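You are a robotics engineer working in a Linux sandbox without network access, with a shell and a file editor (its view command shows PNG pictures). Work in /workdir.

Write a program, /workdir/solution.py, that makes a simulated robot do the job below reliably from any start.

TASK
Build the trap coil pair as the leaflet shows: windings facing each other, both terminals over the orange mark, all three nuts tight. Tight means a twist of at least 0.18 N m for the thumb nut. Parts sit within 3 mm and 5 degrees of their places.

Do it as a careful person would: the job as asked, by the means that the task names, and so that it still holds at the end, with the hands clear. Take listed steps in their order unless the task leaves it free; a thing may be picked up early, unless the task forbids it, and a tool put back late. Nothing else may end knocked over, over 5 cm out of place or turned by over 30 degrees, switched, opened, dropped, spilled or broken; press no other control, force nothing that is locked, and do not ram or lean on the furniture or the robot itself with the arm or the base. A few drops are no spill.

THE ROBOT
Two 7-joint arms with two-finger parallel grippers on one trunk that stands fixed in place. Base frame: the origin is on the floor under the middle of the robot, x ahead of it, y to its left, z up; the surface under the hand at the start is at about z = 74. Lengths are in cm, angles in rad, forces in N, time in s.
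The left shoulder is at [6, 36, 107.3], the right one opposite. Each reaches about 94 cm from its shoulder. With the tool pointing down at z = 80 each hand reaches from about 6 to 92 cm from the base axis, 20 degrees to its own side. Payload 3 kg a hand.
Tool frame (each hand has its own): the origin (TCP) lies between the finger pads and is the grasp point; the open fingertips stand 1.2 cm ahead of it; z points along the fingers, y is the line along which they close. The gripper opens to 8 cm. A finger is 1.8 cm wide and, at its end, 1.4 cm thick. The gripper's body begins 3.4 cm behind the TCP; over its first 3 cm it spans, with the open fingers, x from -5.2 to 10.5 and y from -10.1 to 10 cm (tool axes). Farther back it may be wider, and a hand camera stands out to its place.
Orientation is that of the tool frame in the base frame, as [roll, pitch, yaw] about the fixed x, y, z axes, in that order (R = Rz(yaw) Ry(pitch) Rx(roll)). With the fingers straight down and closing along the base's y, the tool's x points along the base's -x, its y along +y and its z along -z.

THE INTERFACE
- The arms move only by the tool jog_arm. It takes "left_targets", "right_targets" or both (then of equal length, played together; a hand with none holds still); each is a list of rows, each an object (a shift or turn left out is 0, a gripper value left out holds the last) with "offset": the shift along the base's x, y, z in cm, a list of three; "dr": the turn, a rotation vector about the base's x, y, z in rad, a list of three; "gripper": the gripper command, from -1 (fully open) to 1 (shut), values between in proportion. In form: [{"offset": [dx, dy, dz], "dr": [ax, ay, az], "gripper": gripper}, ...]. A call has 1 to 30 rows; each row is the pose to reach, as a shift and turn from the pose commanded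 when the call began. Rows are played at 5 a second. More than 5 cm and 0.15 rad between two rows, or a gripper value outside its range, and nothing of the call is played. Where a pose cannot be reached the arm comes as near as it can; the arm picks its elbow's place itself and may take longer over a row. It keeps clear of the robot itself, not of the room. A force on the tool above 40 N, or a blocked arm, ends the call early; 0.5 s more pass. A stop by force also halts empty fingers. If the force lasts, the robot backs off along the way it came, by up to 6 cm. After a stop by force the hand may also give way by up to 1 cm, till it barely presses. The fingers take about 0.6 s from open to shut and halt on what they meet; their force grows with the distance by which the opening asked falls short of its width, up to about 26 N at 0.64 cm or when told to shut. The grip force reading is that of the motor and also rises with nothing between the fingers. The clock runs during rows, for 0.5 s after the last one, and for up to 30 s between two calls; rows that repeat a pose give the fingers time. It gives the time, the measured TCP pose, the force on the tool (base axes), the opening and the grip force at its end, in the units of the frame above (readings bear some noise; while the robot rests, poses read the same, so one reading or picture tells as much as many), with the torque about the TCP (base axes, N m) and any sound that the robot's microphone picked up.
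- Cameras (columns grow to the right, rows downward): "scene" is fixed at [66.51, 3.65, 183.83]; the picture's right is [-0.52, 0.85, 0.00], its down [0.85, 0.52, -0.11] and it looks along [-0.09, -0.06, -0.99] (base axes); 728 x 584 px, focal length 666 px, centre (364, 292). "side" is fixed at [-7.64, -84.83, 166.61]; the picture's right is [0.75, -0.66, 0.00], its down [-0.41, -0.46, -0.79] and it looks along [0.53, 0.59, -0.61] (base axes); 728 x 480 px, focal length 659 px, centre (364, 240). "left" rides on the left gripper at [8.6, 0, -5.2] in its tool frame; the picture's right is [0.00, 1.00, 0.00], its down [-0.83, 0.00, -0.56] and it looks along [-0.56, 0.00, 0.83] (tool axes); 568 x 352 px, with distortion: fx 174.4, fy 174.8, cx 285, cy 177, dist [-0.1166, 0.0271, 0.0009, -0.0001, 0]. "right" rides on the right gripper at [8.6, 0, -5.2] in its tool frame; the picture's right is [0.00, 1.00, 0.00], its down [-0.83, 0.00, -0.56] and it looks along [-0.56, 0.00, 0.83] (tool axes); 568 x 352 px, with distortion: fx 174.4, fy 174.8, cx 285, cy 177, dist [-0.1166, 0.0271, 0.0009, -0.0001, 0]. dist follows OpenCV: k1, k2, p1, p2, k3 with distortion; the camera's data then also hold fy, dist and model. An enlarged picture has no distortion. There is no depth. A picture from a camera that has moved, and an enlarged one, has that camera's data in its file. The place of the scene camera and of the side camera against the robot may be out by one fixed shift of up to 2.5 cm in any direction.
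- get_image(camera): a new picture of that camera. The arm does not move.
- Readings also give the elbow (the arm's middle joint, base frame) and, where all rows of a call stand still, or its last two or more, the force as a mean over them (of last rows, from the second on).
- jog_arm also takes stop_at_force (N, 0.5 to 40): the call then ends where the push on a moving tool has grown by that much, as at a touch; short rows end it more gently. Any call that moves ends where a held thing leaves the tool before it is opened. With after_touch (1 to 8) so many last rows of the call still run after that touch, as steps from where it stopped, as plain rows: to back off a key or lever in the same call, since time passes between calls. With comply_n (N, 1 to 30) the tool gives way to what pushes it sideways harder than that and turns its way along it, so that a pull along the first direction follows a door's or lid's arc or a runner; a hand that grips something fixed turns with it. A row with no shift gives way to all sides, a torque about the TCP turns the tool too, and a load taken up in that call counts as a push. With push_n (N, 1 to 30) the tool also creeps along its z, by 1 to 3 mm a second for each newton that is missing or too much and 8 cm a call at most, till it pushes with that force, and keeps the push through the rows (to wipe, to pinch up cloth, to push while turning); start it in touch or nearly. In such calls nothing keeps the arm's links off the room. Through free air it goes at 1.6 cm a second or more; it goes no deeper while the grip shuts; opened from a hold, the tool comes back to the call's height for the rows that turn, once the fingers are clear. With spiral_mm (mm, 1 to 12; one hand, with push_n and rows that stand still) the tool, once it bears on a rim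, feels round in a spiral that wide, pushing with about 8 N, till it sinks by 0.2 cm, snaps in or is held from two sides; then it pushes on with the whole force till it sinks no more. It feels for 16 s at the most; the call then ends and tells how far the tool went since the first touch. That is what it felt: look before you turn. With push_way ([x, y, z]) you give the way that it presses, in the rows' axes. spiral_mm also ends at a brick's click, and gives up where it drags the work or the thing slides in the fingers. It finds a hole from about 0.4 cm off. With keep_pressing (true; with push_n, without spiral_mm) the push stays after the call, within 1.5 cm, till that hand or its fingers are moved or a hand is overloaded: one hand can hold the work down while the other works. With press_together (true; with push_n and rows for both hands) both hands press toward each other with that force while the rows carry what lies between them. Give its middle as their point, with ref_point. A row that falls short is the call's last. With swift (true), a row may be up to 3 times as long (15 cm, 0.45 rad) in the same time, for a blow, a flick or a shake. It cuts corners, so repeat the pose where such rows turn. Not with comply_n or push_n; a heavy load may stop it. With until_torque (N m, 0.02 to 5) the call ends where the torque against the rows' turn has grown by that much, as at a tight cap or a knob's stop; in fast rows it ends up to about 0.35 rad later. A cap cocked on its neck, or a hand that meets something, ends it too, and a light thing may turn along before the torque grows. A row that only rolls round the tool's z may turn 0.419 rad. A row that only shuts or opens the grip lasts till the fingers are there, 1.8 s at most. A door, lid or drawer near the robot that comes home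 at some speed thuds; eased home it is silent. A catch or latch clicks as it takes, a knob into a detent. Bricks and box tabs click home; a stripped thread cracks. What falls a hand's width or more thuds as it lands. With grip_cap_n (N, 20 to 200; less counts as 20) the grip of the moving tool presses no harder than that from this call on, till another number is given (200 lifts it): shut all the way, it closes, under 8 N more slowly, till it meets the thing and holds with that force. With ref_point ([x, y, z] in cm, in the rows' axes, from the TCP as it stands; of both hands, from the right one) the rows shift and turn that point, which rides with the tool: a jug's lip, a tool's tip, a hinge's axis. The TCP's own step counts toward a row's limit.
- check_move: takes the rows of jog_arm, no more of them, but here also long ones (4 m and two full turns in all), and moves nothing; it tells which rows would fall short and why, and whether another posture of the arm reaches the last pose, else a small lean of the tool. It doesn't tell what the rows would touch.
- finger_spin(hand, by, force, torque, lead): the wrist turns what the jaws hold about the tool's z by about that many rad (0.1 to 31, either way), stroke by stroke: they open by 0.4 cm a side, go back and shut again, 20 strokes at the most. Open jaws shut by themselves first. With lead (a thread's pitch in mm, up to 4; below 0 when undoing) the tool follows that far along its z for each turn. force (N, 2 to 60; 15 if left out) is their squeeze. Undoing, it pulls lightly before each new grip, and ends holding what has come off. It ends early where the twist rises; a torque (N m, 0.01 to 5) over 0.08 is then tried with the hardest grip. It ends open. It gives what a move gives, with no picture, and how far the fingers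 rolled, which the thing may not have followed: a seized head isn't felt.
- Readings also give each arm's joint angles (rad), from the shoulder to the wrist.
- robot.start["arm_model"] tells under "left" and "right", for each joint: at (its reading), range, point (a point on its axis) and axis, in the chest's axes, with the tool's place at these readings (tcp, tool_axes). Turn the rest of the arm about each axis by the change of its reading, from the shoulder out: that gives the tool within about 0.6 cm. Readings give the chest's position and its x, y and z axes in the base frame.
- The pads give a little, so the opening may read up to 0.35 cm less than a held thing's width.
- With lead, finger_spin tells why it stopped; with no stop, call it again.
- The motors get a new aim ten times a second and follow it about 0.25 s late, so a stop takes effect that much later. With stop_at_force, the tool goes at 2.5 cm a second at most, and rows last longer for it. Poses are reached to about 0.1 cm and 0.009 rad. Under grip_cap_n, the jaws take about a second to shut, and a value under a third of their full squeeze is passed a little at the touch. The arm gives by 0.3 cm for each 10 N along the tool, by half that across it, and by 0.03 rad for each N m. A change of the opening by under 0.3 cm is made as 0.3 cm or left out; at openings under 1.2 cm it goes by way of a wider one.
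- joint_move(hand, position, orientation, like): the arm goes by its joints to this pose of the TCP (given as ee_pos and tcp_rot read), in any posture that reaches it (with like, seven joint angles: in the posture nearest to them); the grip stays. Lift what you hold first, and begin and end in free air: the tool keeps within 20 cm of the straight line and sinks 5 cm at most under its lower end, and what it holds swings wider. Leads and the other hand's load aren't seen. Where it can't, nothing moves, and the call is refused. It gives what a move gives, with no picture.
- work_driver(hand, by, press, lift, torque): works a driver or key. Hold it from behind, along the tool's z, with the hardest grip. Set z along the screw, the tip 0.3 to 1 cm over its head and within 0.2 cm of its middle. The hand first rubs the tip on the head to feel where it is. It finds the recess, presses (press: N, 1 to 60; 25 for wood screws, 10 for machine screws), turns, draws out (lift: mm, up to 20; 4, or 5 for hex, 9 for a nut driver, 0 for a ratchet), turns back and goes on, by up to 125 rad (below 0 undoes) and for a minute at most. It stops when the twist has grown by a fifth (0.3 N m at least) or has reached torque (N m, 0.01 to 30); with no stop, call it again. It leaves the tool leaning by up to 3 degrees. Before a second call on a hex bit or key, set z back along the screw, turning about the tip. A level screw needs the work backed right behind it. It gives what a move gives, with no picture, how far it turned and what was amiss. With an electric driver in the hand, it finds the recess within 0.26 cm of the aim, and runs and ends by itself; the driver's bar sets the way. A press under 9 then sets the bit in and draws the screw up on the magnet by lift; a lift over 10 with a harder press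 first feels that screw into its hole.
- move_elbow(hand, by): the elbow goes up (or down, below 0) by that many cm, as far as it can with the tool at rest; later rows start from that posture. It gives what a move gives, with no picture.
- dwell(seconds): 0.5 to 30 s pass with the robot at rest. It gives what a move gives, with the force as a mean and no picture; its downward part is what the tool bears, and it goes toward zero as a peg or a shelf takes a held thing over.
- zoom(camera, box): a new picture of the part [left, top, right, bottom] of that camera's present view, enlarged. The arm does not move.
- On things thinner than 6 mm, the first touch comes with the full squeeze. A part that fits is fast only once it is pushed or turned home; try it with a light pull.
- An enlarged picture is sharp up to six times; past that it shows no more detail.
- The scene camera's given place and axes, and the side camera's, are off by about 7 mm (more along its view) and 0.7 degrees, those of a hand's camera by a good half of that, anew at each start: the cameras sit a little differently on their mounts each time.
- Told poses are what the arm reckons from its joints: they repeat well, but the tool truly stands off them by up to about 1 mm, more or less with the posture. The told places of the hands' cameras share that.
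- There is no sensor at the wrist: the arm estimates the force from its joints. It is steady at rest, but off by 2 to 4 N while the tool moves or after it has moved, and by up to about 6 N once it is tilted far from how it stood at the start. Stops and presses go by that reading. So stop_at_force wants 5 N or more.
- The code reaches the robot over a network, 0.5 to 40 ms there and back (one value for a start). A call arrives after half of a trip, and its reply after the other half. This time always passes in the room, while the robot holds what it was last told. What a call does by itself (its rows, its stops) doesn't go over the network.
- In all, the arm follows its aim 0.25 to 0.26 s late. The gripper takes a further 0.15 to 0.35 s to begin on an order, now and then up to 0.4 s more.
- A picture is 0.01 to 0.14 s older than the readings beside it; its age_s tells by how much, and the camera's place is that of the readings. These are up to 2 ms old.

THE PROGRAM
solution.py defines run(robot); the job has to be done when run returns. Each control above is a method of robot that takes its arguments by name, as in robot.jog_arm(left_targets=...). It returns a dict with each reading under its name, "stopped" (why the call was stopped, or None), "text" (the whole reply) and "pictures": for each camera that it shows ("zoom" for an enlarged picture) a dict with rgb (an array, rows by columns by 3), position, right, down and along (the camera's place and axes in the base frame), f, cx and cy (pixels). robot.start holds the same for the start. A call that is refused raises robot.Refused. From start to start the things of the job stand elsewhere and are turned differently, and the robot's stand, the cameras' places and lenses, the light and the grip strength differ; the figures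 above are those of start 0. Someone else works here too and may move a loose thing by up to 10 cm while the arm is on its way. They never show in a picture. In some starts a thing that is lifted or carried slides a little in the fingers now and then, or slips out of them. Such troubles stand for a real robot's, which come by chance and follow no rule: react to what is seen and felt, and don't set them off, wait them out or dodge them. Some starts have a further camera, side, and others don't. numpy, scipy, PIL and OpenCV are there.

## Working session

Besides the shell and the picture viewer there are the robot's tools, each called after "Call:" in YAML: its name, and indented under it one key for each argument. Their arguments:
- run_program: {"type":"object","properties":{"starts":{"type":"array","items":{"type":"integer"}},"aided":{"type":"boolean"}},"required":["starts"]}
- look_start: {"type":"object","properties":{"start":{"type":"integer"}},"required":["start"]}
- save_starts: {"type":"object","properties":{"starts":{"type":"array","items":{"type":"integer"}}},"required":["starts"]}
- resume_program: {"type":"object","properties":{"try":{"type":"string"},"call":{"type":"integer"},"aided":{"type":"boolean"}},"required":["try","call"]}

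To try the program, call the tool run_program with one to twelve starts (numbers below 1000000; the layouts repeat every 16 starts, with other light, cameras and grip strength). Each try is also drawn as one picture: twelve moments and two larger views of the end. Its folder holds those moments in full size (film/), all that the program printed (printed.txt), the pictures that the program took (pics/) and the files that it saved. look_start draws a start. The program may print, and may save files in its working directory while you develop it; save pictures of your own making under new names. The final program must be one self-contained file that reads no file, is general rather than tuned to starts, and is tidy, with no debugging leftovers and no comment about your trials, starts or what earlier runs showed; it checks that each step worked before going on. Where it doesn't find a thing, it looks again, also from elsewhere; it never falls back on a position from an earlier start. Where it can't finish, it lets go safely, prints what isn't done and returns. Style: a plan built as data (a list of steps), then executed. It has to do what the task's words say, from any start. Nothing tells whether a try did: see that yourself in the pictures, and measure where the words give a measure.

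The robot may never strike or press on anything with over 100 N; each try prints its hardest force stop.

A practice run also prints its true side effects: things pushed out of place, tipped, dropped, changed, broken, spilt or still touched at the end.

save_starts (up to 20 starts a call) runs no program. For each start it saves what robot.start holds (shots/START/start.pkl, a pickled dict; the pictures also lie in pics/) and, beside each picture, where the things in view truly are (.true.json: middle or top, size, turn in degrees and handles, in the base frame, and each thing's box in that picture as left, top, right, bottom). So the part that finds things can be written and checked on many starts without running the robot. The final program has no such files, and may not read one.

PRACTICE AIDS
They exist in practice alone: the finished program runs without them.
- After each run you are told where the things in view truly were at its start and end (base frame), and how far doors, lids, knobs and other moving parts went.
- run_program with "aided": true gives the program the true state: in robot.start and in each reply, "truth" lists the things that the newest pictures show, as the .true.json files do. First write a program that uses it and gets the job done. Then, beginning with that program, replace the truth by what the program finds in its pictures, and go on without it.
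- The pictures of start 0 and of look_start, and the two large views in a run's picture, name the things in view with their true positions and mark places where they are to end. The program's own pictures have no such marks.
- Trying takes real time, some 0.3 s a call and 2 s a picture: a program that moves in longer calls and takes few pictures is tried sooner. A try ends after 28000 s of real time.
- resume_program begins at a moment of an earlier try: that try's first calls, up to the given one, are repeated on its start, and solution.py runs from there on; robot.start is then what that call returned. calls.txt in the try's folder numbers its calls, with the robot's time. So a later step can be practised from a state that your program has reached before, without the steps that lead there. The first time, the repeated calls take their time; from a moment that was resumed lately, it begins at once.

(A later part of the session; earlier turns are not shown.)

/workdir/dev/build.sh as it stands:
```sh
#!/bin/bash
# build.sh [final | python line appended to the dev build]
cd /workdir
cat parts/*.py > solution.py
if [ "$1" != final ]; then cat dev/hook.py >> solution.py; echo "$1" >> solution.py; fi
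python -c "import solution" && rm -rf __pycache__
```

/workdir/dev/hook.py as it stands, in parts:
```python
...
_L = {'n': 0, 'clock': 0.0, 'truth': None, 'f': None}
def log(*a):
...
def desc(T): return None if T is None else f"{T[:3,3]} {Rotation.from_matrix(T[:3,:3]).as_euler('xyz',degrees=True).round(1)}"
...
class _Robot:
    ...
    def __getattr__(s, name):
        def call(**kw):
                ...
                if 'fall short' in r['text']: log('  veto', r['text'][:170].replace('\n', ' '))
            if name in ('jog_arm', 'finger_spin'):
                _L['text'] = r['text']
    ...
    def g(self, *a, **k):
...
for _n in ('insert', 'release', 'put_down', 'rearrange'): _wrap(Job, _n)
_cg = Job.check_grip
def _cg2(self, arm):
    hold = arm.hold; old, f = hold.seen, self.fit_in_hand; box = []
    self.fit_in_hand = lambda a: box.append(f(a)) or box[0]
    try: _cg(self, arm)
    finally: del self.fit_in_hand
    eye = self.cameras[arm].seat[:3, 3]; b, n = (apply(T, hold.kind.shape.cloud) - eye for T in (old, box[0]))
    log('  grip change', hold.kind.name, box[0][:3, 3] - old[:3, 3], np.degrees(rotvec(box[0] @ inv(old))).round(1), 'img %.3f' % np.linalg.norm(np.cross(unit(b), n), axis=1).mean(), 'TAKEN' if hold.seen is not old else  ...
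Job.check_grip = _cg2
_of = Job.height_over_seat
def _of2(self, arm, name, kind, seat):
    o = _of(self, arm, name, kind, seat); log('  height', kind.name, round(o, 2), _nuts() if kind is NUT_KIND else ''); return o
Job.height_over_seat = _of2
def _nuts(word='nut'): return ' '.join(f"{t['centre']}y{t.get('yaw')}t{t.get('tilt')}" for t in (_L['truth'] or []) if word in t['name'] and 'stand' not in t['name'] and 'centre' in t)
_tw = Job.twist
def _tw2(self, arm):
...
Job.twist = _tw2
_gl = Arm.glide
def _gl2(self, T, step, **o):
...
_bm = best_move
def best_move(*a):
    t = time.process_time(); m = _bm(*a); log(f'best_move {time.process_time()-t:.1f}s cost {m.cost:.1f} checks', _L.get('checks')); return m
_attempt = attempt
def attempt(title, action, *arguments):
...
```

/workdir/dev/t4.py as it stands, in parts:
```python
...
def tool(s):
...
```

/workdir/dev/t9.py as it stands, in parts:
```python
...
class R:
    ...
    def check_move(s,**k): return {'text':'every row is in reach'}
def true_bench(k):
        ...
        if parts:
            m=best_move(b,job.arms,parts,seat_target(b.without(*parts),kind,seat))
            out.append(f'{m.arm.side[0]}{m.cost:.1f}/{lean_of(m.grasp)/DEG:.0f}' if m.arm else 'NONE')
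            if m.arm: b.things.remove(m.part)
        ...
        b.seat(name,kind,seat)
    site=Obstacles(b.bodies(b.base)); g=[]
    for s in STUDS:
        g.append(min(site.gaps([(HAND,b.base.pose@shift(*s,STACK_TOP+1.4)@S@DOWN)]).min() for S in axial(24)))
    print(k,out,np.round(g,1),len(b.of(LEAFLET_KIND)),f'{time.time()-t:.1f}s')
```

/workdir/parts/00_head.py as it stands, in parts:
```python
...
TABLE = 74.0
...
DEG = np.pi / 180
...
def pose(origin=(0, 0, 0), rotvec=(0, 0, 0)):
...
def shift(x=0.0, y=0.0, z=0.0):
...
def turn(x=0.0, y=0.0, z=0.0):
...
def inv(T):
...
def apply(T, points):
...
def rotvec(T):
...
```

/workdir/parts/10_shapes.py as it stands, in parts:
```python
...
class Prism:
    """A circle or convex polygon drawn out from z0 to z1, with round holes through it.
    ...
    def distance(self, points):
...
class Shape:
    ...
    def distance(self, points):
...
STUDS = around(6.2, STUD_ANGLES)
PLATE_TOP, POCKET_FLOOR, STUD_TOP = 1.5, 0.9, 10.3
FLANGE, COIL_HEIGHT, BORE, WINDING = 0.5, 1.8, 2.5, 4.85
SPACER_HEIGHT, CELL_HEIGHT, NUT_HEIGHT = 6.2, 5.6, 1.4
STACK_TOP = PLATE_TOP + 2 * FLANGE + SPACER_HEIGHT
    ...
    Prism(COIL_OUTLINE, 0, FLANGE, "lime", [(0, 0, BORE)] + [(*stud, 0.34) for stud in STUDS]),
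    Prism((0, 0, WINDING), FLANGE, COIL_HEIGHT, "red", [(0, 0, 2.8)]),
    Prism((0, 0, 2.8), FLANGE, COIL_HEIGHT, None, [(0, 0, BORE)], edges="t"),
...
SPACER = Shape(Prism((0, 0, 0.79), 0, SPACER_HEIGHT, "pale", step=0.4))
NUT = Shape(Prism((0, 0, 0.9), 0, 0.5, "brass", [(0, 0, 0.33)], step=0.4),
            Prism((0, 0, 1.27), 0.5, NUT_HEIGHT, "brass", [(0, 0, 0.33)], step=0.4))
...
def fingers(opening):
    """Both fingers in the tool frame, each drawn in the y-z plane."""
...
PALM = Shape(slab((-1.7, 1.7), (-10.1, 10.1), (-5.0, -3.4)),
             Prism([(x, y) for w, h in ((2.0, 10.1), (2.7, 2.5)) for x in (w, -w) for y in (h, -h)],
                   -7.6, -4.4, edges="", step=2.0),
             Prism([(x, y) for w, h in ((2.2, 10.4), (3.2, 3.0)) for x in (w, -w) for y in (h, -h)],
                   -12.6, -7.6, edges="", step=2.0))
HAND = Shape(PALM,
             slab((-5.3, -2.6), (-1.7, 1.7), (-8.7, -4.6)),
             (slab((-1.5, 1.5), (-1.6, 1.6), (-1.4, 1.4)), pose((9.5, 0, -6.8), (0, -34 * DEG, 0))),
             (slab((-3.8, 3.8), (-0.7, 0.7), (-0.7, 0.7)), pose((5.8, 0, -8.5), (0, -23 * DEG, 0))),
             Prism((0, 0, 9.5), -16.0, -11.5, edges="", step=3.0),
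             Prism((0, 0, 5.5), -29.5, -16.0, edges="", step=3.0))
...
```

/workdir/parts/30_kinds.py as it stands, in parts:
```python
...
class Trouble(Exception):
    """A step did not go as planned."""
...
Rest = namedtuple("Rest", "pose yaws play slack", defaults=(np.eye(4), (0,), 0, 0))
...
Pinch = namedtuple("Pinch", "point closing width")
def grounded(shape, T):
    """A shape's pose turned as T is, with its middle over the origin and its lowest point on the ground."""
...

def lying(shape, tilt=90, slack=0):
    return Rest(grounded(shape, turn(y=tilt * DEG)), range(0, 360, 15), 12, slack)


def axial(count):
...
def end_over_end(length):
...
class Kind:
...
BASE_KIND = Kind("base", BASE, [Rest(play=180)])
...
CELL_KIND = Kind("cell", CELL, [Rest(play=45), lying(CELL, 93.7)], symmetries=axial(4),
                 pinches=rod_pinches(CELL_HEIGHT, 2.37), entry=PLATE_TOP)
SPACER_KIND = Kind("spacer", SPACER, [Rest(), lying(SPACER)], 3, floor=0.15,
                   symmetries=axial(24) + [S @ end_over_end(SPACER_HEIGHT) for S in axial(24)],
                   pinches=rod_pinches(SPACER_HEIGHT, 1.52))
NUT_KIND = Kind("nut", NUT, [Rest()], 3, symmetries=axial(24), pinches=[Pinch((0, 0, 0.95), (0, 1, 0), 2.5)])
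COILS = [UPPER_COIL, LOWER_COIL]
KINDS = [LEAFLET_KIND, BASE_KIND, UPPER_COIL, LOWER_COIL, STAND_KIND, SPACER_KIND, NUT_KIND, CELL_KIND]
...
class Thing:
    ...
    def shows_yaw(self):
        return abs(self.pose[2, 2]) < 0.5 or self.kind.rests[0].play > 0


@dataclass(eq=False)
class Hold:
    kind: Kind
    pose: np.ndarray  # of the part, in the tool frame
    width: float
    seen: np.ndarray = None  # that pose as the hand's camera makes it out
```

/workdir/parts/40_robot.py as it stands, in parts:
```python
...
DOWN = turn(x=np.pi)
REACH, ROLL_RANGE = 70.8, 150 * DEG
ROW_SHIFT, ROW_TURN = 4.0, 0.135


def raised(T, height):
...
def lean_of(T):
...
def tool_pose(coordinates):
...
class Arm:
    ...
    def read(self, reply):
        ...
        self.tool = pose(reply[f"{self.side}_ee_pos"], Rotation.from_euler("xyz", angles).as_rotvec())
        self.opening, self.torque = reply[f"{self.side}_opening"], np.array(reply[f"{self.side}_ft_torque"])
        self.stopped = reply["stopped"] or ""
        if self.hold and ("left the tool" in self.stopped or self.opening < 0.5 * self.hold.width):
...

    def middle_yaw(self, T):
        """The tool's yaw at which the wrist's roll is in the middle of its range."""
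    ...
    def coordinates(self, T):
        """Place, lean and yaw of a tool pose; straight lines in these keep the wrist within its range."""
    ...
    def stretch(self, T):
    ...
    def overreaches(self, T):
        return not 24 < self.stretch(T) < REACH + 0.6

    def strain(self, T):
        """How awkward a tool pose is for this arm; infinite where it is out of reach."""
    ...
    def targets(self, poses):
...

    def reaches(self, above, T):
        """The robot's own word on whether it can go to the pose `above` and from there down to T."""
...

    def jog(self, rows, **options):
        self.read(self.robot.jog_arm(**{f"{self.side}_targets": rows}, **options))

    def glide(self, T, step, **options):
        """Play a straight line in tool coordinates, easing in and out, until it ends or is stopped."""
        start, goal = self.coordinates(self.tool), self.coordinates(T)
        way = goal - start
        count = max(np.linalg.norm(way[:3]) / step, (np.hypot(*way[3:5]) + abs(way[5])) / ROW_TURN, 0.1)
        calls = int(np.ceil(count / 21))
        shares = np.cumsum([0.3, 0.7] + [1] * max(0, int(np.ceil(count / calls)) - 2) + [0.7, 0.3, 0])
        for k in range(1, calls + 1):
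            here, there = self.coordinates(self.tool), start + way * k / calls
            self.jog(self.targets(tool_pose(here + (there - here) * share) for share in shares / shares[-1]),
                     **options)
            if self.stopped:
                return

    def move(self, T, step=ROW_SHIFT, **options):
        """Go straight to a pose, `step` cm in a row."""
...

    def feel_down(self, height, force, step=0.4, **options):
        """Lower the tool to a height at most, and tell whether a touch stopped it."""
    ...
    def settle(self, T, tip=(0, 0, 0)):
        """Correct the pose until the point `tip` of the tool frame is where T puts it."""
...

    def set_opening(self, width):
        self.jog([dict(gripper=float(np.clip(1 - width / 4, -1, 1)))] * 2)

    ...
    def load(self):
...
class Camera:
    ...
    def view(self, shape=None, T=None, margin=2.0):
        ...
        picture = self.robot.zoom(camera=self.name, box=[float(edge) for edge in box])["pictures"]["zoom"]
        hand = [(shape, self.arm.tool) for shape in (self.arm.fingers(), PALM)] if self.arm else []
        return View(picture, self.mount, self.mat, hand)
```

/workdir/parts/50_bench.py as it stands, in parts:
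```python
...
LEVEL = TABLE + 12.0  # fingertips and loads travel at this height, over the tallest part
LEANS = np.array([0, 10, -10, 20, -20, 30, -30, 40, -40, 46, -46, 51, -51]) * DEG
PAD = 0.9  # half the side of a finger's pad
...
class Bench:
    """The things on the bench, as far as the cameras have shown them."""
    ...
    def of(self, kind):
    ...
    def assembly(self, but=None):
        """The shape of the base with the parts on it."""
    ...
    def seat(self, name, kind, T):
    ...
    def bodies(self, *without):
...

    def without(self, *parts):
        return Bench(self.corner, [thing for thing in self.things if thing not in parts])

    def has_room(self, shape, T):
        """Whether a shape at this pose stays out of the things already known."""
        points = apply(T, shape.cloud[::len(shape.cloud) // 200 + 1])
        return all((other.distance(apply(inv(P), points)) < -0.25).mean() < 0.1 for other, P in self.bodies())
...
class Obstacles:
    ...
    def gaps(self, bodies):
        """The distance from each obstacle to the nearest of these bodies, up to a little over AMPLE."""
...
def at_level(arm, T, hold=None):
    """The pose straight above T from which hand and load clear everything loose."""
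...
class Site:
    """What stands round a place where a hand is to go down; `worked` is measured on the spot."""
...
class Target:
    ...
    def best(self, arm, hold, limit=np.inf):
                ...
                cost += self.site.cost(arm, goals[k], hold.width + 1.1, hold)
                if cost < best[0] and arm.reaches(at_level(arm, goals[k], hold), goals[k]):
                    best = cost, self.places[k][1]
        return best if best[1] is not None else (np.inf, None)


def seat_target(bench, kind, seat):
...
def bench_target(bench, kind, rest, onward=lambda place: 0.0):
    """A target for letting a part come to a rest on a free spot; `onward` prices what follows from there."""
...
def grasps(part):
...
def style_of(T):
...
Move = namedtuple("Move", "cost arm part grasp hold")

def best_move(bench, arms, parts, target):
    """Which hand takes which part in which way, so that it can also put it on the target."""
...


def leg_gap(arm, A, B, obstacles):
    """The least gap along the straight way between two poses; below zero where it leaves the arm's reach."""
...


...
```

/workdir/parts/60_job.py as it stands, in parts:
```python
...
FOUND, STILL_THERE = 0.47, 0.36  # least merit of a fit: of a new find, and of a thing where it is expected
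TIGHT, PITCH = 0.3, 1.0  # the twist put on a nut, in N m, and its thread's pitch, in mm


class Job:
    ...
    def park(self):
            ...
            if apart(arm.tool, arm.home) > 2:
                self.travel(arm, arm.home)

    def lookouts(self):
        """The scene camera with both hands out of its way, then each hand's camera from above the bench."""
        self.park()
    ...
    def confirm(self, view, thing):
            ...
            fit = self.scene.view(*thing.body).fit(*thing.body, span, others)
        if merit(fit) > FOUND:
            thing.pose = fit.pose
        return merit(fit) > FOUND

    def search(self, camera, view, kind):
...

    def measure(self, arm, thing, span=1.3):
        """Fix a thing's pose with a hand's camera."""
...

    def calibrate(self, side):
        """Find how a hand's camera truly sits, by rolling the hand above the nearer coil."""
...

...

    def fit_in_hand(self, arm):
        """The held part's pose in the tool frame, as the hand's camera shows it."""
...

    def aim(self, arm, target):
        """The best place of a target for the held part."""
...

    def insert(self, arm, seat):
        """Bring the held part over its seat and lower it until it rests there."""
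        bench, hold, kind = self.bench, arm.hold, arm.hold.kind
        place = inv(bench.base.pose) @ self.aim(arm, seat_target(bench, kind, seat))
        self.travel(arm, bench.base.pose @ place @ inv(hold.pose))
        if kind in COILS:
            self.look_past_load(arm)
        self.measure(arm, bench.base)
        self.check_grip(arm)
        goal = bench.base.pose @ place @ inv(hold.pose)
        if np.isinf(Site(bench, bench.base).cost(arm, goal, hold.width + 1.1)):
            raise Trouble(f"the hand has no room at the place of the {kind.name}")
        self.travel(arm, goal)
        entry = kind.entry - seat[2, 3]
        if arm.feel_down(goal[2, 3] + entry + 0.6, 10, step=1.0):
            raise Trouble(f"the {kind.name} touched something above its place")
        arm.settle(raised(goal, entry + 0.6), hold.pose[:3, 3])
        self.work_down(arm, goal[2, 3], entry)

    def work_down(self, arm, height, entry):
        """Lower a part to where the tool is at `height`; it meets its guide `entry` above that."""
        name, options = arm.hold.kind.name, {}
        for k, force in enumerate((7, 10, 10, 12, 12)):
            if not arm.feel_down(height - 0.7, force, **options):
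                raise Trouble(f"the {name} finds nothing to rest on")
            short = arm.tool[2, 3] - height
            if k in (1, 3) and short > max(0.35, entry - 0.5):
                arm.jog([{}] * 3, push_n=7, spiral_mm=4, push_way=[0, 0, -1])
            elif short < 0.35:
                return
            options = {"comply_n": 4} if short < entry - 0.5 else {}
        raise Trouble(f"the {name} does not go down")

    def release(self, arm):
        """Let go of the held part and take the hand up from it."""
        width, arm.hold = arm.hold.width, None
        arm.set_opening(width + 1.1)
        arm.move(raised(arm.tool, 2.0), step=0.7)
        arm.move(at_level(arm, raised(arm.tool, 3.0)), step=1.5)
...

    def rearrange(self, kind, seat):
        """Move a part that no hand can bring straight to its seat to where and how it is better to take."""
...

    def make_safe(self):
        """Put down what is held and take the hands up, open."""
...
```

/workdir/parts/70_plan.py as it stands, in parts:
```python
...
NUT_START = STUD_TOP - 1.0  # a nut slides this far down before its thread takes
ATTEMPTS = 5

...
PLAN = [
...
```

```bash
cd /workdir && cp -r parts parts_v2_backup && python - <<'EOF'
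import re
def sub(path, old, new):
    s = open(path).read()
    assert s.count(old) == 1, (path, old, s.count(old))
    open(path, 'w').write(s.replace(old, new))

P = 'parts/10_shapes.py'
sub(P, "FLANGE, COIL_HEIGHT, BORE, WINDING = 0.5, 1.8, 2.5, 4.85", "FLANGE, COIL_HEIGHT, BORE = 0.5, 1.8, 2.5")
sub(P, "Prism((0, 0, WINDING), FLANGE, COIL_HEIGHT, \"red\"", "Prism((0, 0, 4.79), FLANGE, COIL_HEIGHT - 0.1, \"red\"")
sub(P, "Prism((0, 0, 0.9), 0, 0.5, \"brass\"", "Prism((0, 0, 0.85), 0, 0.5, \"brass\"")

P = 'parts/30_kinds.py'
sub(P, """def lying(shape, tilt=90, slack=0):
    return Rest(grounded(shape, turn(y=tilt * DEG)), range(0, 360, 15), 12, slack)
""", """def lying(shape, tilt=90):
    return Rest(grounded(shape, turn(y=tilt * DEG)), range(0, 360, 15), 12)
""")
sub(P, """NUT_KIND = Kind("nut", NUT, [Rest()], 3, symmetries=axial(24), pinches=[Pinch((0, 0, 0.95), (0, 1, 0), 2.5)])
""", """NUT_KIND = Kind("nut", NUT, [Rest(slack=27), Rest(lying(NUT).pose, play=180, slack=17),
                             Rest(end_over_end(NUT_HEIGHT))], 3, floor=0.18,
                symmetries=axial(24), pinches=[Pinch((0, 0, 0.95), (0, 1, 0), 2.5)])
""")
sub(P, """        return abs(self.pose[2, 2]) < 0.5 or self.kind.rests[0].play > 0
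""", """        return abs(self.pose[2, 2]) < 0.5 or self.kind.rests[0].play > 0

    def look_alikes(self):
        \"\"\"The other ways to lie that could pass for this one from afar, each as (pose, play).\"\"\"
        foot = shift(*apply(self.pose, self.shape.middle)[:2], apply(self.pose, self.shape.cloud)[:, 2].min())
        return [(foot @ rest.pose, rest.play * DEG) for rest in self.kind.rests
                if len(rest.yaws) == 1 and abs(rest.pose[2, 2] - self.pose[2, 2]) > 0.5]
""")

P = 'parts/40_robot.py'
sub(P, """REACH, ROLL_RANGE = 70.8, 150 * DEG
ROW_SHIFT, ROW_TURN = 4.0, 0.135
""", """REACH, ROLL_RANGE = 71.3, 150 * DEG
ROW_SHIFT, ROW_TURN = 4.0, 0.135
HOME_JOINTS = [-0.16, -0.52, -0.27, 2.65, -0.16, 1.0, -0.31]
""")
sub(P, """        self.opening, self.torque = reply[f"{self.side}_opening"], np.array(reply[f"{self.side}_ft_torque"])
""", """        self.opening, self.joints = reply[f"{self.side}_opening"], reply[f"{self.side}_joint angles"]
""")
sub(P, "return not 24 < self.stretch(T) < REACH + 0.6", "return not 24 < self.stretch(T) < REACH + 0.3")
s = open(P).read()
a, b = s.index("    def reaches(self"), s.index("    def jog(self")
s = s[:a] + '''    def reaches(self, *poses):
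        """The robot's own word on whether it can go through these poses, one after the other."""
        points = [self.coordinates(T) for T in (self.tool, *poses)]
        rows = self.targets(tool_pose(point) for a, b in zip(points, points[1:])
                            for point in np.linspace(a, b, 7)[1:])
        return "fall short" not in self.robot.check_move(**{f"{self.side}_targets": rows})["text"]

''' + s[b:]
a, b = s.index("    def glide(self"), s.index("    def move(self")
s = s[:a] + '''    def glide(self, T, step, **options):
        """Play a straight line in tool coordinates, easing in and out, until it ends or is stopped."""
        for _ in range(5):
            here = self.coordinates(self.tool)
            way = self.coordinates(T) - here
            count = max(np.linalg.norm(way[:3]) / step, (np.hypot(*way[3:5]) + abs(way[5])) / ROW_TURN, 0.1)
            calls = np.ceil(count / 26)
            shares = np.cumsum([0.3, 0.7] + [1] * max(0, int(np.ceil(count / calls)) - 2) + [0.7, 0.3, 0])
            self.jog(self.targets(tool_pose(here + way / calls * share) for share in shares / shares[-1]),
                     **options)
            if self.stopped or calls == 1:
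                return

''' + s[b:]
open(P, 'w').write(s)
sub(P, """    def set_opening(self, width):""", """    def straighten(self):
        \"\"\"With the hand at home, undo the drift of the elbow, which would bring joints to their limits.\"\"\"
        if np.abs(np.subtract(self.joints, HOME_JOINTS)).max() > 0.2:
            self.read(self.robot.joint_move(hand=self.side, position=self.home[:3, 3].tolist(),
                                            orientation=[np.pi, 0, np.pi], like=HOME_JOINTS))

    def set_opening(self, width):""")
sub(P, """        hand = [(shape, self.arm.tool) for shape in (self.arm.fingers(), PALM)] if self.arm else []
        return View(picture, self.mount, self.mat, hand)
""", """        if not self.arm:
            return View(picture, self.mount, self.mat)
        self.arm.tool = camera_pose(picture) @ inv(self.seat)  # the arm creeps on a little after a move
        return View(picture, self.mount, self.mat, [(self.arm.fingers(), self.arm.tool), (PALM, self.arm.tool)])
""")

P = 'parts/50_bench.py'
sub(P, "LEANS = np.array([0, 10, -10, 20, -20, 30, -30, 40, -40, 46, -46, 51, -51]) * DEG",
       "LEANS = np.array([0] + [way * lean for lean in (10, 17, 24, 31, 39, 46, 51) for way in (1, -1)]) * DEG")
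sub(P, """    def without(self, *parts):
        return Bench(self.corner, [thing for thing in self.things if thing not in parts])
""", """    def without(self, *parts):
        return Bench(self.corner, [thing for thing in self.things if thing not in parts])

    def lies_on_base(self, part):
        return self.base.shape.distance(apply(inv(self.base.pose) @ part.pose, part.shape.cloud)).min() < 0.3
""")
sub(P, """                if cost < best[0] and arm.reaches(at_level(arm, goals[k], hold), goals[k]):
""", """                if cost < best[0] and arm.reaches(at_level(arm, goals[k], hold), goals[k]):
""")
s = open(P).read()
a, b = s.index("def best_move("), s.index("def leg_gap(")
s = s[:a] + '''def pick_site(bench, part):
    return Site(bench, part, bench.base) if bench.lies_on_base(part) else Site(bench, part)


def best_move(bench, arms, part, target):
    """Which hand takes a part in which way, so that it can also put it on the target."""
    options = sorted((Move(arm.strain(T), arm, part, T, hold) for T, hold in grasps(part) for arm in arms),
                     key=lambda move: move.cost)
    site, best, onward = pick_site(bench, part), Move(np.inf, *[None] * 4), {}
    for cost, arm, _, T, hold in options:
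        if cost >= best.cost:
            break
        style = arm, style_of(hold.pose)
        if style not in onward:
            onward[style] = target.best(arm, hold, best.cost - cost)
        cost, place = cost + onward[style][0], onward[style][1]
        if cost < best.cost:
            cost += site.cost(arm, T, hold.width + 1.5, hold)
        if cost < best.cost:
            top, goal = at_level(arm, T, hold), place @ inv(hold.pose)
            if arm.reaches(top, T, top, at_level(arm, goal, hold), goal):
                best = Move(cost, arm, part, T, hold)
    return best


''' + s[b:]
open(P, 'w').write(s)

P = 'parts/60_job.py'
sub(P, """TIGHT, PITCH = 0.3, 1.0  # the twist put on a nut, in N m, and its thread's pitch, in mm
""", """TWISTS = (0.3, 0.3, 0.3, 0.3, 0.26, 0.26, 0.23)  # N m asked of the fingers, spin by spin; less where they slip
PITCH = 1.0  # of a nut's thread, in mm
""")
sub(P, """                self.travel(arm, arm.home)

""", """                self.travel(arm, arm.home)
            arm.straighten()

""")
sub(P, """        if merit(fit) > FOUND:
            thing.pose = fit.pose
        return merit(fit) > FOUND
""", """        if merit(fit) < (STILL_THERE if thing.kind is BASE_KIND else FOUND):
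            return False
        thing.pose = fit.pose
        return True
""")
s = open(P).read()
a, b = s.index("    def measure(self"), s.index("    def calibrate(self")
s = s[:a] + '''    def measure(self, arm, thing, span=1.3, rivals=()):
        """Fix a thing's pose with a hand's camera; `rivals` are other poses that it may turn out to have."""
        view, others = self.cameras[arm].view(*thing.body, span + 0.7), self.bench.bodies(thing) + arm.load()
        fits = [view.fit(thing.shape, T, (span, span, 0, 0, 0, play), others)
                for T, play in [(thing.pose, 0.1 * thing.shows_yaw), *rivals]]
        fit = max(fits, key=merit)
        if merit(fit) < STILL_THERE:
            thing.doubted = True
            raise Trouble(f"the {thing.kind.name} is not where it was")
        thing.pose = fit.pose
        if fit is not fits[0]:
            raise Trouble(f"the {thing.kind.name} lies another way up than it seemed")

''' + s[b:]
a, b = s.index("    def fit_in_hand(self"), s.index("    def aim(self")
s = s[:a] + '''    def fit_in_hand(self, arm, guess, span, loose):
        """The held part's pose in the tool frame as the hand's camera shows it, or None where it does not.

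        `span` and `loose` are in level axes, with y along the line on which the fingers close.
        """
        shape = arm.hold.kind.shape
        view = self.cameras[arm].view(shape, arm.tool @ guess, 1.2)
        frame = pose(arm.tool[:3, 3], (0, 0, np.arctan2(-arm.tool[0, 1], arm.tool[1, 1])))
        fit = max(view.fit(shape, arm.tool @ guess, span, loose=loose, frame=frame),
                  view.judge(shape, arm.tool @ guess), key=lambda fit: fit.edges)
        return inv(arm.tool) @ fit.pose if merit(fit) > STILL_THERE else None

    def check_grip(self, arm):
        """Take account of how the part has slid and tipped in the fingers; tells whether it was made out."""
        hold, coil = arm.hold, arm.hold.kind in COILS
        seen = self.fit_in_hand(arm, hold.seen, (0, 0, 1.0, 0.2 * coil, 0.15, 0),
                                (0.05, 0.05, 0, 0.02, 0, 0.02 * coil))
        if seen is not None:
            hold.pose, hold.seen = seen @ inv(hold.seen) @ hold.pose, seen
        return seen is not None

    def approach(self, move):
        """Go down round a part, measuring it anew on the way, since it may have been moved."""
        arm, part, opening = move.arm, move.part, move.hold.width + 1.5
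        grasp, name = inv(part.pose) @ move.grasp, part.kind.name
        arm.set_opening(opening)
        self.travel(arm, move.grasp)
        for span, rivals, height, step in ((1.3, part.look_alikes(), 2.8, 1.0), (0.8, (), 0.0, 0.3)):
            self.measure(arm, part, span, rivals)
            T = part.pose @ grasp
            if np.isinf(pick_site(self.bench, part).cost(arm, T, opening)):
                raise Trouble(f"there is no room to take the {name}")
            arm.move(raised(T, arm.tool[2, 3] - T[2, 3]))
            if arm.feel_down(T[2, 3] + height, 12, step):
                raise Trouble(f"the {arm.side} hand touched something on its way to the {name}")
        self.measure(arm, part, 0.5)
        arm.settle(part.pose @ grasp)
        return grasp

    def pick(self, move):
        arm, part, kind, coil = move.arm, move.part, move.part.kind, move.part.kind in COILS
        grasp = self.approach(move)
        arm.set_opening(0)
        if abs(arm.opening - move.hold.width) > 0.35:
            raise Trouble(f"the {arm.side} hand did not get hold of the {kind.name}")
        if coil:
            self.measure(arm, part, 0.4)
        held = inv(arm.tool) @ part.pose @ grasp @ move.hold.pose
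        if not coil:
            held[1, 3] = move.hold.pose[1, 3]  # the fingers have centred it
        arm.hold = Hold(kind, held, move.hold.width)
        self.bench.things.remove(part)
        arm.hold.seen = self.fit_in_hand(arm, held, (0.15, 0.15, 0.15, 0, 0, 0), (0, 0, 0, 0.01, 0.01, 0.01 * coil))
        if arm.hold.seen is None:
            raise Trouble(f"the {kind.name} does not sit right in the {arm.side} hand")
        arm.move(raised(arm.tool, 2.5), step=0.7)

''' + s[b:]
a, b = s.index("    def insert(self"), s.index("    def release(self")
s = s[:a] + '''    def insert(self, arm, seat):
        """Bring the held part over its seat and lower it until it rests there."""
        bench, hold, kind = self.bench, arm.hold, arm.hold.kind
        place = inv(bench.base.pose) @ self.aim(arm, seat_target(bench, kind, seat))
        self.travel(arm, bench.base.pose @ place @ inv(hold.pose))
        if kind in COILS:
            self.look_past_load(arm)
        self.measure(arm, bench.base)
        if not self.check_grip(arm):
            raise Trouble(f"the {kind.name} does not sit right in the {arm.side} hand")
        goal = bench.base.pose @ place @ inv(hold.pose)
        if np.isinf(Site(bench, bench.base).cost(arm, goal, hold.width + 1.1)):
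            raise Trouble(f"the hand has no room at the place of the {kind.name}")
        self.travel(arm, goal)
        entry = kind.entry - seat[2, 3]
        if arm.feel_down(goal[2, 3] + entry + 0.6, 10, step=1.0):
            raise Trouble(f"the {kind.name} touched something above its place")
        arm.settle(raised(goal, entry + 0.6), hold.pose[:3, 3])
        self.work_down(arm, bench.base.pose @ place, entry)

    def work_down(self, arm, place, entry):
        """Lower the held part to its place; it meets its guide `entry` above that."""
        hold, options = arm.hold, {}

        def short():
            return (arm.tool @ hold.pose)[2, 3] - place[2, 3]

        for k, force in enumerate((7, 10, 10, 12, 12)):
            if not arm.feel_down(arm.tool[2, 3] - short() - 0.7, force, **options):
                raise Trouble(f"the {hold.kind.name} finds nothing to rest on")
            if short() < 0.35 or self.check_grip(arm) and short() < 0.35:
                return
            if k in (1, 3) and short() > entry - 0.5:
                arm.jog([{}] * 3, push_n=7, spiral_mm=4, push_way=[0, 0, -1])
            options = {"comply_n": 4} if short() < entry - 0.5 else {}
        raise Trouble(f"the {hold.kind.name} does not go down")

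''' + s[b:]
a, b = s.index("    def rearrange(self"), s.index("    def make_safe(self")
s = s[:a] + '''    def rearrange(self, parts, seat):
        """Move a part that no hand can bring straight to its seat to where and how it is better to take."""
        kind = parts[0].kind
        for (k, rest), part in itertools.product(enumerate(kind.rests), parts):
            bench = self.bench.without(part)
            onward = bench_target(bench, kind, kind.rests[k - 1]) if k else seat_target(bench, kind, seat)
            target = bench_target(bench, kind, rest, lambda place: best_move(
                bench, self.arms, Thing(kind, place, kind.shape), onward).cost)
            move = best_move(self.bench, self.arms, part, target)
            if move.arm:
                self.pick(move)
                return self.put_down(move.arm, target)
        raise Trouble(f"neither hand can take the {kind.name}")

    def next_move(self, kind, seat):
        """A move to the seat for one of the parts of a kind, the far ones first, since they fit fewer seats."""
        bench = self.bench
        for _ in range(4):
            self.survey()
            parts = sorted(bench.of(kind), key=lambda part: -np.hypot(*part.pose[:2, 3]))
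            parts = [part for part in parts if bench.lies_on_base(part)] or parts
            for part in parts:
                move = best_move(bench, self.arms, part, seat_target(bench.without(part), kind, seat))
                if move.arm:
                    return move
            self.rearrange(parts, seat)
        raise Trouble(f"no hand can bring the {kind.name} to its place")

    def hover(self, point):
        """Bring a free hand above a point, ready to roll half a turn; returns the arm and its pose at the point."""
        site, options = Site(self.bench, self.bench.base), []
        for arm, ahead in itertools.product(self.arms, (90, 60, 120)):
            yaw = arm.middle_yaw(pose(point) @ DOWN) + ahead * DEG
            sweep = [tool_pose((*point, 0, 0, yaw - roll * DEG)) for roll in range(0, 181, 20)]
            options.append((max(arm.strain(T) + site.cost(arm, T, 4.0) for T in sweep), arm, sweep[0], sweep[-1]))
        for cost, arm, first, last in sorted(options, key=lambda option: option[0]):
            if np.isfinite(cost) and arm.reaches(at_level(arm, first), first, last):
                arm.set_opening(4.0)
                self.travel(arm, first)
                return arm, first
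        raise Trouble("neither hand has room to turn the nut")

    def height_over_seat(self, arm, name, kind, seat):
        """How far above its seat the hand's camera shows a part to be; None where it does not show it."""
        base, camera, rest = self.bench.base, self.cameras[arm], self.bench.assembly(but=name)
        fit = camera.view(*base.body, 1.0).fit(rest, base.pose, (0.6, 0.6, 0, 0, 0, 0.05),
                                               [(kind.shape, base.pose @ seat)])
        if merit(fit) > STILL_THERE:
            base.pose = fit.pose
        T = raised(base.pose @ seat, 0.3)
        fit = camera.view(kind.shape, T, 1.5).fit(kind.shape, T, (0, 0, 0.9, 0, 0, 0), [(rest, base.pose)],
                                                  loose=(0.03, 0.03, 0, 0.01, 0.01, 0))
        return (inv(base.pose @ seat) @ fit.pose)[2, 3] if merit(fit) > STILL_THERE else None

    def spin(self, arm, T, twist):
        """Turn the nut under the hand for a while; tells whether it came to bear that twist."""
        arm.move(at_level(arm, T))
        if arm.feel_down(T[2, 3], 12, step=0.6):
            raise Trouble(f"the {arm.side} hand touched something on its way to the nut")
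        arm.settle(T)
        arm.read(self.robot.finger_spin(hand=arm.side, by=25, force=15, torque=twist, lead=PITCH))
        borne = "rose to the torque" in arm.stopped
        arm.move(raised(arm.tool, 4.0), step=1.0)
        self.travel(arm, T)
        return borne

    # ------------------------------------------------------------ steps

    def mount(self, name, kind, seat):
        """Bring a part of this kind to a seat, given in the base's frame."""
        bench, move = self.bench, self.next_move(kind, seat)
        self.pick(move)
        self.insert(move.arm, seat)
        self.release(move.arm)
        height = self.height_over_seat(move.arm, name, kind, seat)
        if height is None or height > 0.25:
            bench.things.append(Thing(kind, raised(bench.base.pose @ seat, height or 0), kind.shape))
            raise Trouble(f"{name} is not down in its place")
        bench.seat(name, kind, seat)

    def tighten(self, name):
        """Run a nut down its stud and tighten it."""
        bench = self.bench
        self.survey()
        home = shift(*bench.seated[name][1][:2, 3], STACK_TOP)
        arm, T = self.hover(apply(bench.base.pose @ home, (0, 0, 1.4)))
        grasp, borne = inv(bench.base.pose) @ T, False
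        for twist in (*TWISTS, None):
            height = self.height_over_seat(arm, name, NUT_KIND, home)
            if height is None:
                raise Trouble(f"{name} is not on its stud")
            if borne and height < 0.15:
                return bench.seat(name, NUT_KIND, home)
            bench.seat(name, NUT_KIND, raised(home, height))
            borne = twist and self.spin(arm, raised(bench.base.pose @ grasp, height), twist)
        raise Trouble(f"{name} does not come tight on the coil")

''' + s[b:]
open(P, 'w').write(s)
sub('parts/70_plan.py', "ATTEMPTS = 5", "ATTEMPTS = 7")

P = 'dev/hook.py'
s = open(P).read()
a, b = s.index("_cg = Job.check_grip"), s.index("_of = Job.height_over_seat")
s = s[:a] + '''_cg = Job.check_grip
def _cg2(self, arm):
    hold = arm.hold; old = hold.seen; ok = _cg(self, arm); m = hold.kind.shape.middle
    log('  grip change', hold.kind.name, ok, apply(hold.seen, m) - apply(old, m), np.degrees(rotvec(hold.seen @ inv(old))).round(1), 'held', apply(arm.tool @ hold.pose, m), _near(apply(arm.tool @ hold.pose, m)))
    return ok
Job.check_grip = _cg2
def _near(p):
    c = [t for t in (_L['truth'] or []) if 'centre' in t]
    if not c: return ''
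    t = min(c, key=lambda t: np.linalg.norm(t['centre'] - p)); return f"true {t['name']} {t['centre']} y{t.get('yaw')} t{t.get('tilt')}"
''' + s[b:]
s = s.replace("round(o, 2), _nuts()", "o and round(o, 2), _nuts()")
a, b = s.index("_tw = Job.twist"), s.index("_gl = Arm.glide")
s = s[:a] + s[b:]
s = s.replace("if name in ('jog_arm', 'finger_spin'):", "if name == 'joint_move': log('  joint_move', kw['hand'], r['stopped'], r[kw['hand'] + '_joint angles'])\n            if name in ('jog_arm', 'finger_spin'):")
s = s.replace("t = time.process_time(); m = _bm(*a); log(", "t = time.process_time(); m = _bm(*a)\n    if a[2] in a[0].things: log(").replace("checks', _L.get('checks')); return m", "checks', _L.get('checks'))\n    return m")
open(P, 'w').write(s)

P = 'dev/t9.py'
sub(P, """            m=best_move(b,job.arms,parts,seat_target(b.without(*parts),kind,seat))
""", """            for part in sorted(parts, key=lambda part: -np.hypot(*part.pose[:2, 3])):
                m=best_move(b,job.arms,part,seat_target(b.without(part),kind,seat))
                if m.arm: break
""")
sub(P, """    site=Obstacles(b.bodies(b.base)); g=[]
    for s in STUDS:
        g.append(min(site.gaps([(HAND,b.base.pose@shift(*s,STACK_TOP+1.4)@S@DOWN)]).min() for S in axial(24)))
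""", """    site=Site(b,b.base); g=[]
    for s in STUDS:
        point=apply(b.base.pose,(*s,STACK_TOP+1.4))
        g.append(min(max(a.strain(T)+site.cost(a,T,4.0) for T in [tool_pose((*point,0,0,a.middle_yaw(pose(point)@DOWN)+(90-r)*DEG)) for r in range(0,181,20)]) for a in job.arms))
""")
EOF
cd dev && python t9.py $(seq 0 15)
```

```text
0 ['l3.5/10', 'l0.9/10', 'l0.6/10', 'l0.2/0', 'l0.2/0', 'r0.5/0', 'r2.7/24', 'r0.3/0', 'r0.8/10'] [3.4 3.4 3.4] 1 7.3s
1 ['l5.0/10', 'r1.4/10', 'l3.1/17', 'l1.2/10', 'l2.4/10', 'r0.5/0', 'r4.4/17', 'l0.5/0', 'r0.3/0'] [4.  3.4 3.4] 0 5.1s
2 ['l3.4/10', 'r0.8/10', 'l0.2/0', 'l0.3/0', 'r0.5/0', 'r0.5/0', 'r0.3/0', 'r0.3/0', 'r0.5/0'] [3.4 3.4 3.4] 1 8.7s
3 ['l3.5/10', 'r1.1/0', 'l0.2/0', 'l0.3/0', 'l0.4/0', 'r0.4/0', 'r0.4/0', 'r0.3/0', 'r0.7/10'] [3.4 3.4 3.4] 0 7.2s
4 ['l3.5/10', 'r1.1/0', 'l0.2/0', 'r0.6/0', 'r0.2/0', 'r0.5/0', 'r0.3/0', 'r0.5/0', 'r0.3/0'] [3.4 3.4 3.4] 1 8.0s
5 ['l4.3/10', 'r1.1/0', 'l0.6/0', 'l1.6/10', 'l1.8/10', 'r0.5/0', 'r0.3/0', 'r0.6/0', 'r0.4/0'] [3.4 3.4 3.6] 0 5.7s
6 ['l3.8/10', 'r0.8/10', 'l0.5/0', 'l0.2/0', 'r0.5/0', 'r0.5/0', 'r0.4/0', 'r1.3/10', 'r0.3/0'] [3.4 3.4 3.4] 0 8.4s
7 ['l3.7/10', 'r0.7/10', 'l0.7/10', 'l0.2/0', 'l0.7/10', 'r0.5/0', 'r0.9/10', 'r0.3/0', 'r0.3/0'] [3.4 3.4 3.4] 0 6.9s
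8 ['l3.5/10', 'l1.0/10', 'l0.7/10', 'l0.7/0', 'l1.0/10', 'r0.5/0', 'r1.0/10', 'r1.5/10', 'r0.3/0'] [3.8 3.4 3.4] 0 5.5s
9 ['l3.5/10', 'l0.9/10', 'l0.2/0', 'l0.2/0', 'l0.2/0', 'r0.4/0', 'r0.3/0', 'r0.3/0', 'r0.3/0'] [3.4 3.4 3.4] 0 5.7s
10 ['l4.0/10', 'r0.8/10', 'l0.6/10', 'l0.2/0', 'l0.4/0', 'r0.5/0', 'r0.3/0', 'r0.3/0', 'r0.3/0'] [3.4 3.4 3.4] 1 8.1s
11 ['l5.2/10', 'l0.6/10', 'l0.8/0', 'l0.5/0', 'l0.4/0', 'r0.5/0', 'r1.3/10', 'r0.3/0', 'r0.3/0'] [3.4 3.4 3.4] 0 6.1s
12 ['l3.7/10', 'l0.8/10', 'l0.2/0', 'l0.2/0', 'l0.2/0', 'r0.5/0', 'r0.9/10', 'l0.3/0', 'r0.3/0'] [3.4 3.4 3.4] 1 6.2s
13 ['l3.8/10', 'l0.7/10', 'l1.1/10', 'l1.0/10', 'l0.4/0', 'r0.7/0', 'r0.4/0', 'r1.0/10', 'r2.2/17'] [3.4 3.4 3.4] 0 6.9s
14 ['l3.6/10', 'r1.1/0', 'l0.6/0', 'r1.3/10', 'r0.8/10', 'r0.5/0', 'r0.3/0', 'r1.0/0', 'r0.3/0'] [3.4 3.4 3.4] 0 7.6s
15 ['l3.6/10', 'l0.6/10', 'l0.7/10', 'l0.5/0', 'l0.9/0', 'r0.4/0', 'r0.3/0', 'r0.3/0', 'r0.4/0'] [3.4 3.4 3.4] 0 7.7s
```

```bash
cd /workdir && python - <<'EOF'
def sub(path, old, new):
    s = open(path).read()
    assert s.count(old) == 1, (path, old, s.count(old))
    open(path, 'w').write(s.replace(old, new))
P = 'parts/60_job.py'
sub(P, """TWISTS = (0.3, 0.3, 0.3, 0.3, 0.26, 0.26, 0.23)  # N m asked of the fingers, spin by spin; less where they slip
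""", """TIGHT, TIGHT_ENOUGH = 0.3, 0.23  # twist on a nut, in N m: as first asked, and the least where the fingers slip
""")
sub(P, """        grasp, borne = inv(bench.base.pose) @ T, False
        for twist in (*TWISTS, None):
""", """        grasp, twist, borne = inv(bench.base.pose) @ T, TIGHT, False
        for _ in range(9):
""")
sub(P, """            borne = twist and self.spin(arm, raised(bench.base.pose @ grasp, height), twist)
""", """            borne = self.spin(arm, raised(bench.base.pose @ grasp, height), twist)
            if height < 0.15:
                twist = max(TIGHT_ENOUGH, twist - 0.025)
""")
EOF
cat > dev/t16.py <<'EOF'
from t9 import *
# rearrange planning for fallen parts
k=int(sys.argv[1]); kind={'nut':NUT_KIND,'spacer':SPACER_KIND,'cell':CELL_KIND}[sys.argv[2]]; r=int(sys.argv[3]); yaw=float(sys.argv[4])*DEG
b=true_bench(k); job=Job(R(k)); job.bench=b
for a in job.arms: a.tool=a.home
for st in PLAN[3:12]:
    name,kd,seat=st.arguments
    if kd is kind: break
    b.things.remove(b.of(kd)[0]); b.seat(name,kd,seat)
part=b.of(kind)[0]; xy=list(map(float,sys.argv[5:7])) or part.pose[:2,3]
part.pose=shift(*xy,TABLE)@turn(z=yaw)@kind.rests[r].pose
class Done(Exception): pass
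def pick(m):
    print('  pick',m.arm.side,f'cost {m.cost:.1f}',m.arm.coordinates(m.grasp),'lean',round(lean_of(m.grasp)/DEG),'w',m.hold.width); m.arm.hold=m.hold; b.things.remove(m.part)
def put_down(arm,target):
    P=job.aim(arm,target); G=P@inv(arm.hold.pose); print('  put',desc(P),'tilt',round(np.degrees(np.arccos(P[2,2]))),'lean',round(lean_of(G)/DEG)); arm.hold=None
    rest=min(kind.rests,key=lambda r:abs(abs(r.pose[2,2]) - abs(P[2,2])) if kind is SPACER_KIND else abs(r.pose[2,2]-P[2,2]))
    z=P[:3,2]; b.things.append(Thing(kind,shift(*apply(P,kind.shape.middle)[:2],TABLE)@turn(z=np.arctan2(z[1],z[0]) if abs(rest.pose[2,2])<.5 else np.arctan2(P[1,0],P[0,0]))@rest.pose,kind.shape))
job.pick,job.put_down=pick,put_down
for i in range(4):
    t=time.time(); m=best_move(b,job.arms,part,seat_target(b.without(part),kind,seat))
    if m.arm: print('  direct',m.arm.side,f'{m.cost:.1f}',round(lean_of(m.grasp)/DEG),f'{time.time()-t:.1f}s'); break
    try: job.rearrange([part],seat)
    except Trouble as e: print('  FAIL',e,f'{time.time()-t:.1f}s'); break
    print(f'  {time.time()-t:.1f}s'); part=b.things[-1]
EOF
cd dev && (for a in "2 nut 2 0" "2 nut 1 30" "2 spacer 1 30 60 25" "2 cell 1 30"; do (timeout 500 python t16.py $a > "/tmp/o_${a// /_}.txt" 2>&1 &) ; done; sleep 100; tail -n 20 /tmp/o_*.txt); nproc
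```

```text
==> /tmp/o_2_cell_1_30.txt <==
  pick left cost 11.2 [40.515 -7.752 75.545 -0.    -0.     0.524] lean 0 w 2.37
  put ([42.02, 10.02, 75.56], [180.0, -86.3, 45.0]) tilt 94 lean 0
  44.1s
  pick left cost 11.8 [45.634 13.634 75.731 -0.568  0.568  3.927] lean 46 w 2.37
  put ([58.0, 12.0, 74.0], [0.0, 0.0, -45.0]) tilt 0 lean 48
  7.0s
  direct left 0.8 10 0.3s

==> /tmp/o_2_nut_1_30.txt <==

==> /tmp/o_2_nut_2_0.txt <==

==> /tmp/o_2_spacer_1_30_60_25.txt <==
  pick left cost 9.6 [57.735 23.692 75.631  0.401 -0.695  0.524] lean 46 w 1.52
  put ([44.0, 12.0, 74.0], [0.0, 0.0, -75.0]) tilt 0 lean 44
  36.0s
  direct left 0.2 0 0.8s
2
```

```bash
sleep 200; tail -n 20 /tmp/o_2_nut*.txt; ps aux | grep t16 | head
```

```text
==> /tmp/o_2_nut_1_30.txt <==
/workdir/parts/60_job.py:298: UserWarning: Gimbal lock detected. Setting third angle to zero since it is not possible to uniquely determine all angles.
  return self.put_down(move.arm, target)
  pick right cost 11.8 [ 67.262 -15.749  75.565  -0.087   0.151   3.665] lean 10 w 2.5
  put ([51.51, -28.49, 75.27], [-45.0, 90.0, 0.0]) tilt 90 lean 10
  102.3s
  pick right cost 9.5 [ 52.31  -27.69   75.679  -0.481   0.481   3.927] lean 39 w 2.5
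  put ([51.77, -28.23, 74.39], [0.0, 27.0, 45.0]) tilt 27 lean 24
  8.6s
  direct right 0.3 0 0.3s

==> /tmp/o_2_nut_2_0.txt <==
  pick right cost 24.9 [ 67.153 -16.053  75.661   0.568   0.568   2.356] lean 46 w 2.5
  put ([51.53, -28.47, 75.62], [-180.0, 73.0, -135.0]) tilt 107 lean 27
  101.8s
  pick right cost 9.5 [ 52.31  -27.69   75.679  -0.481   0.481   3.927] lean 39 w 2.5
  put ([51.77, -28.23, 74.39], [0.0, 27.0, 45.0]) tilt 27 lean 24
  8.5s
  direct right 0.3 0 0.3s
agent     4184  0.0  0.0   4320  2644 ?        S    20:08   0:00 grep t16
```

```bash
cd /workdir && dev/build.sh ""
```

```text
(no output)
```

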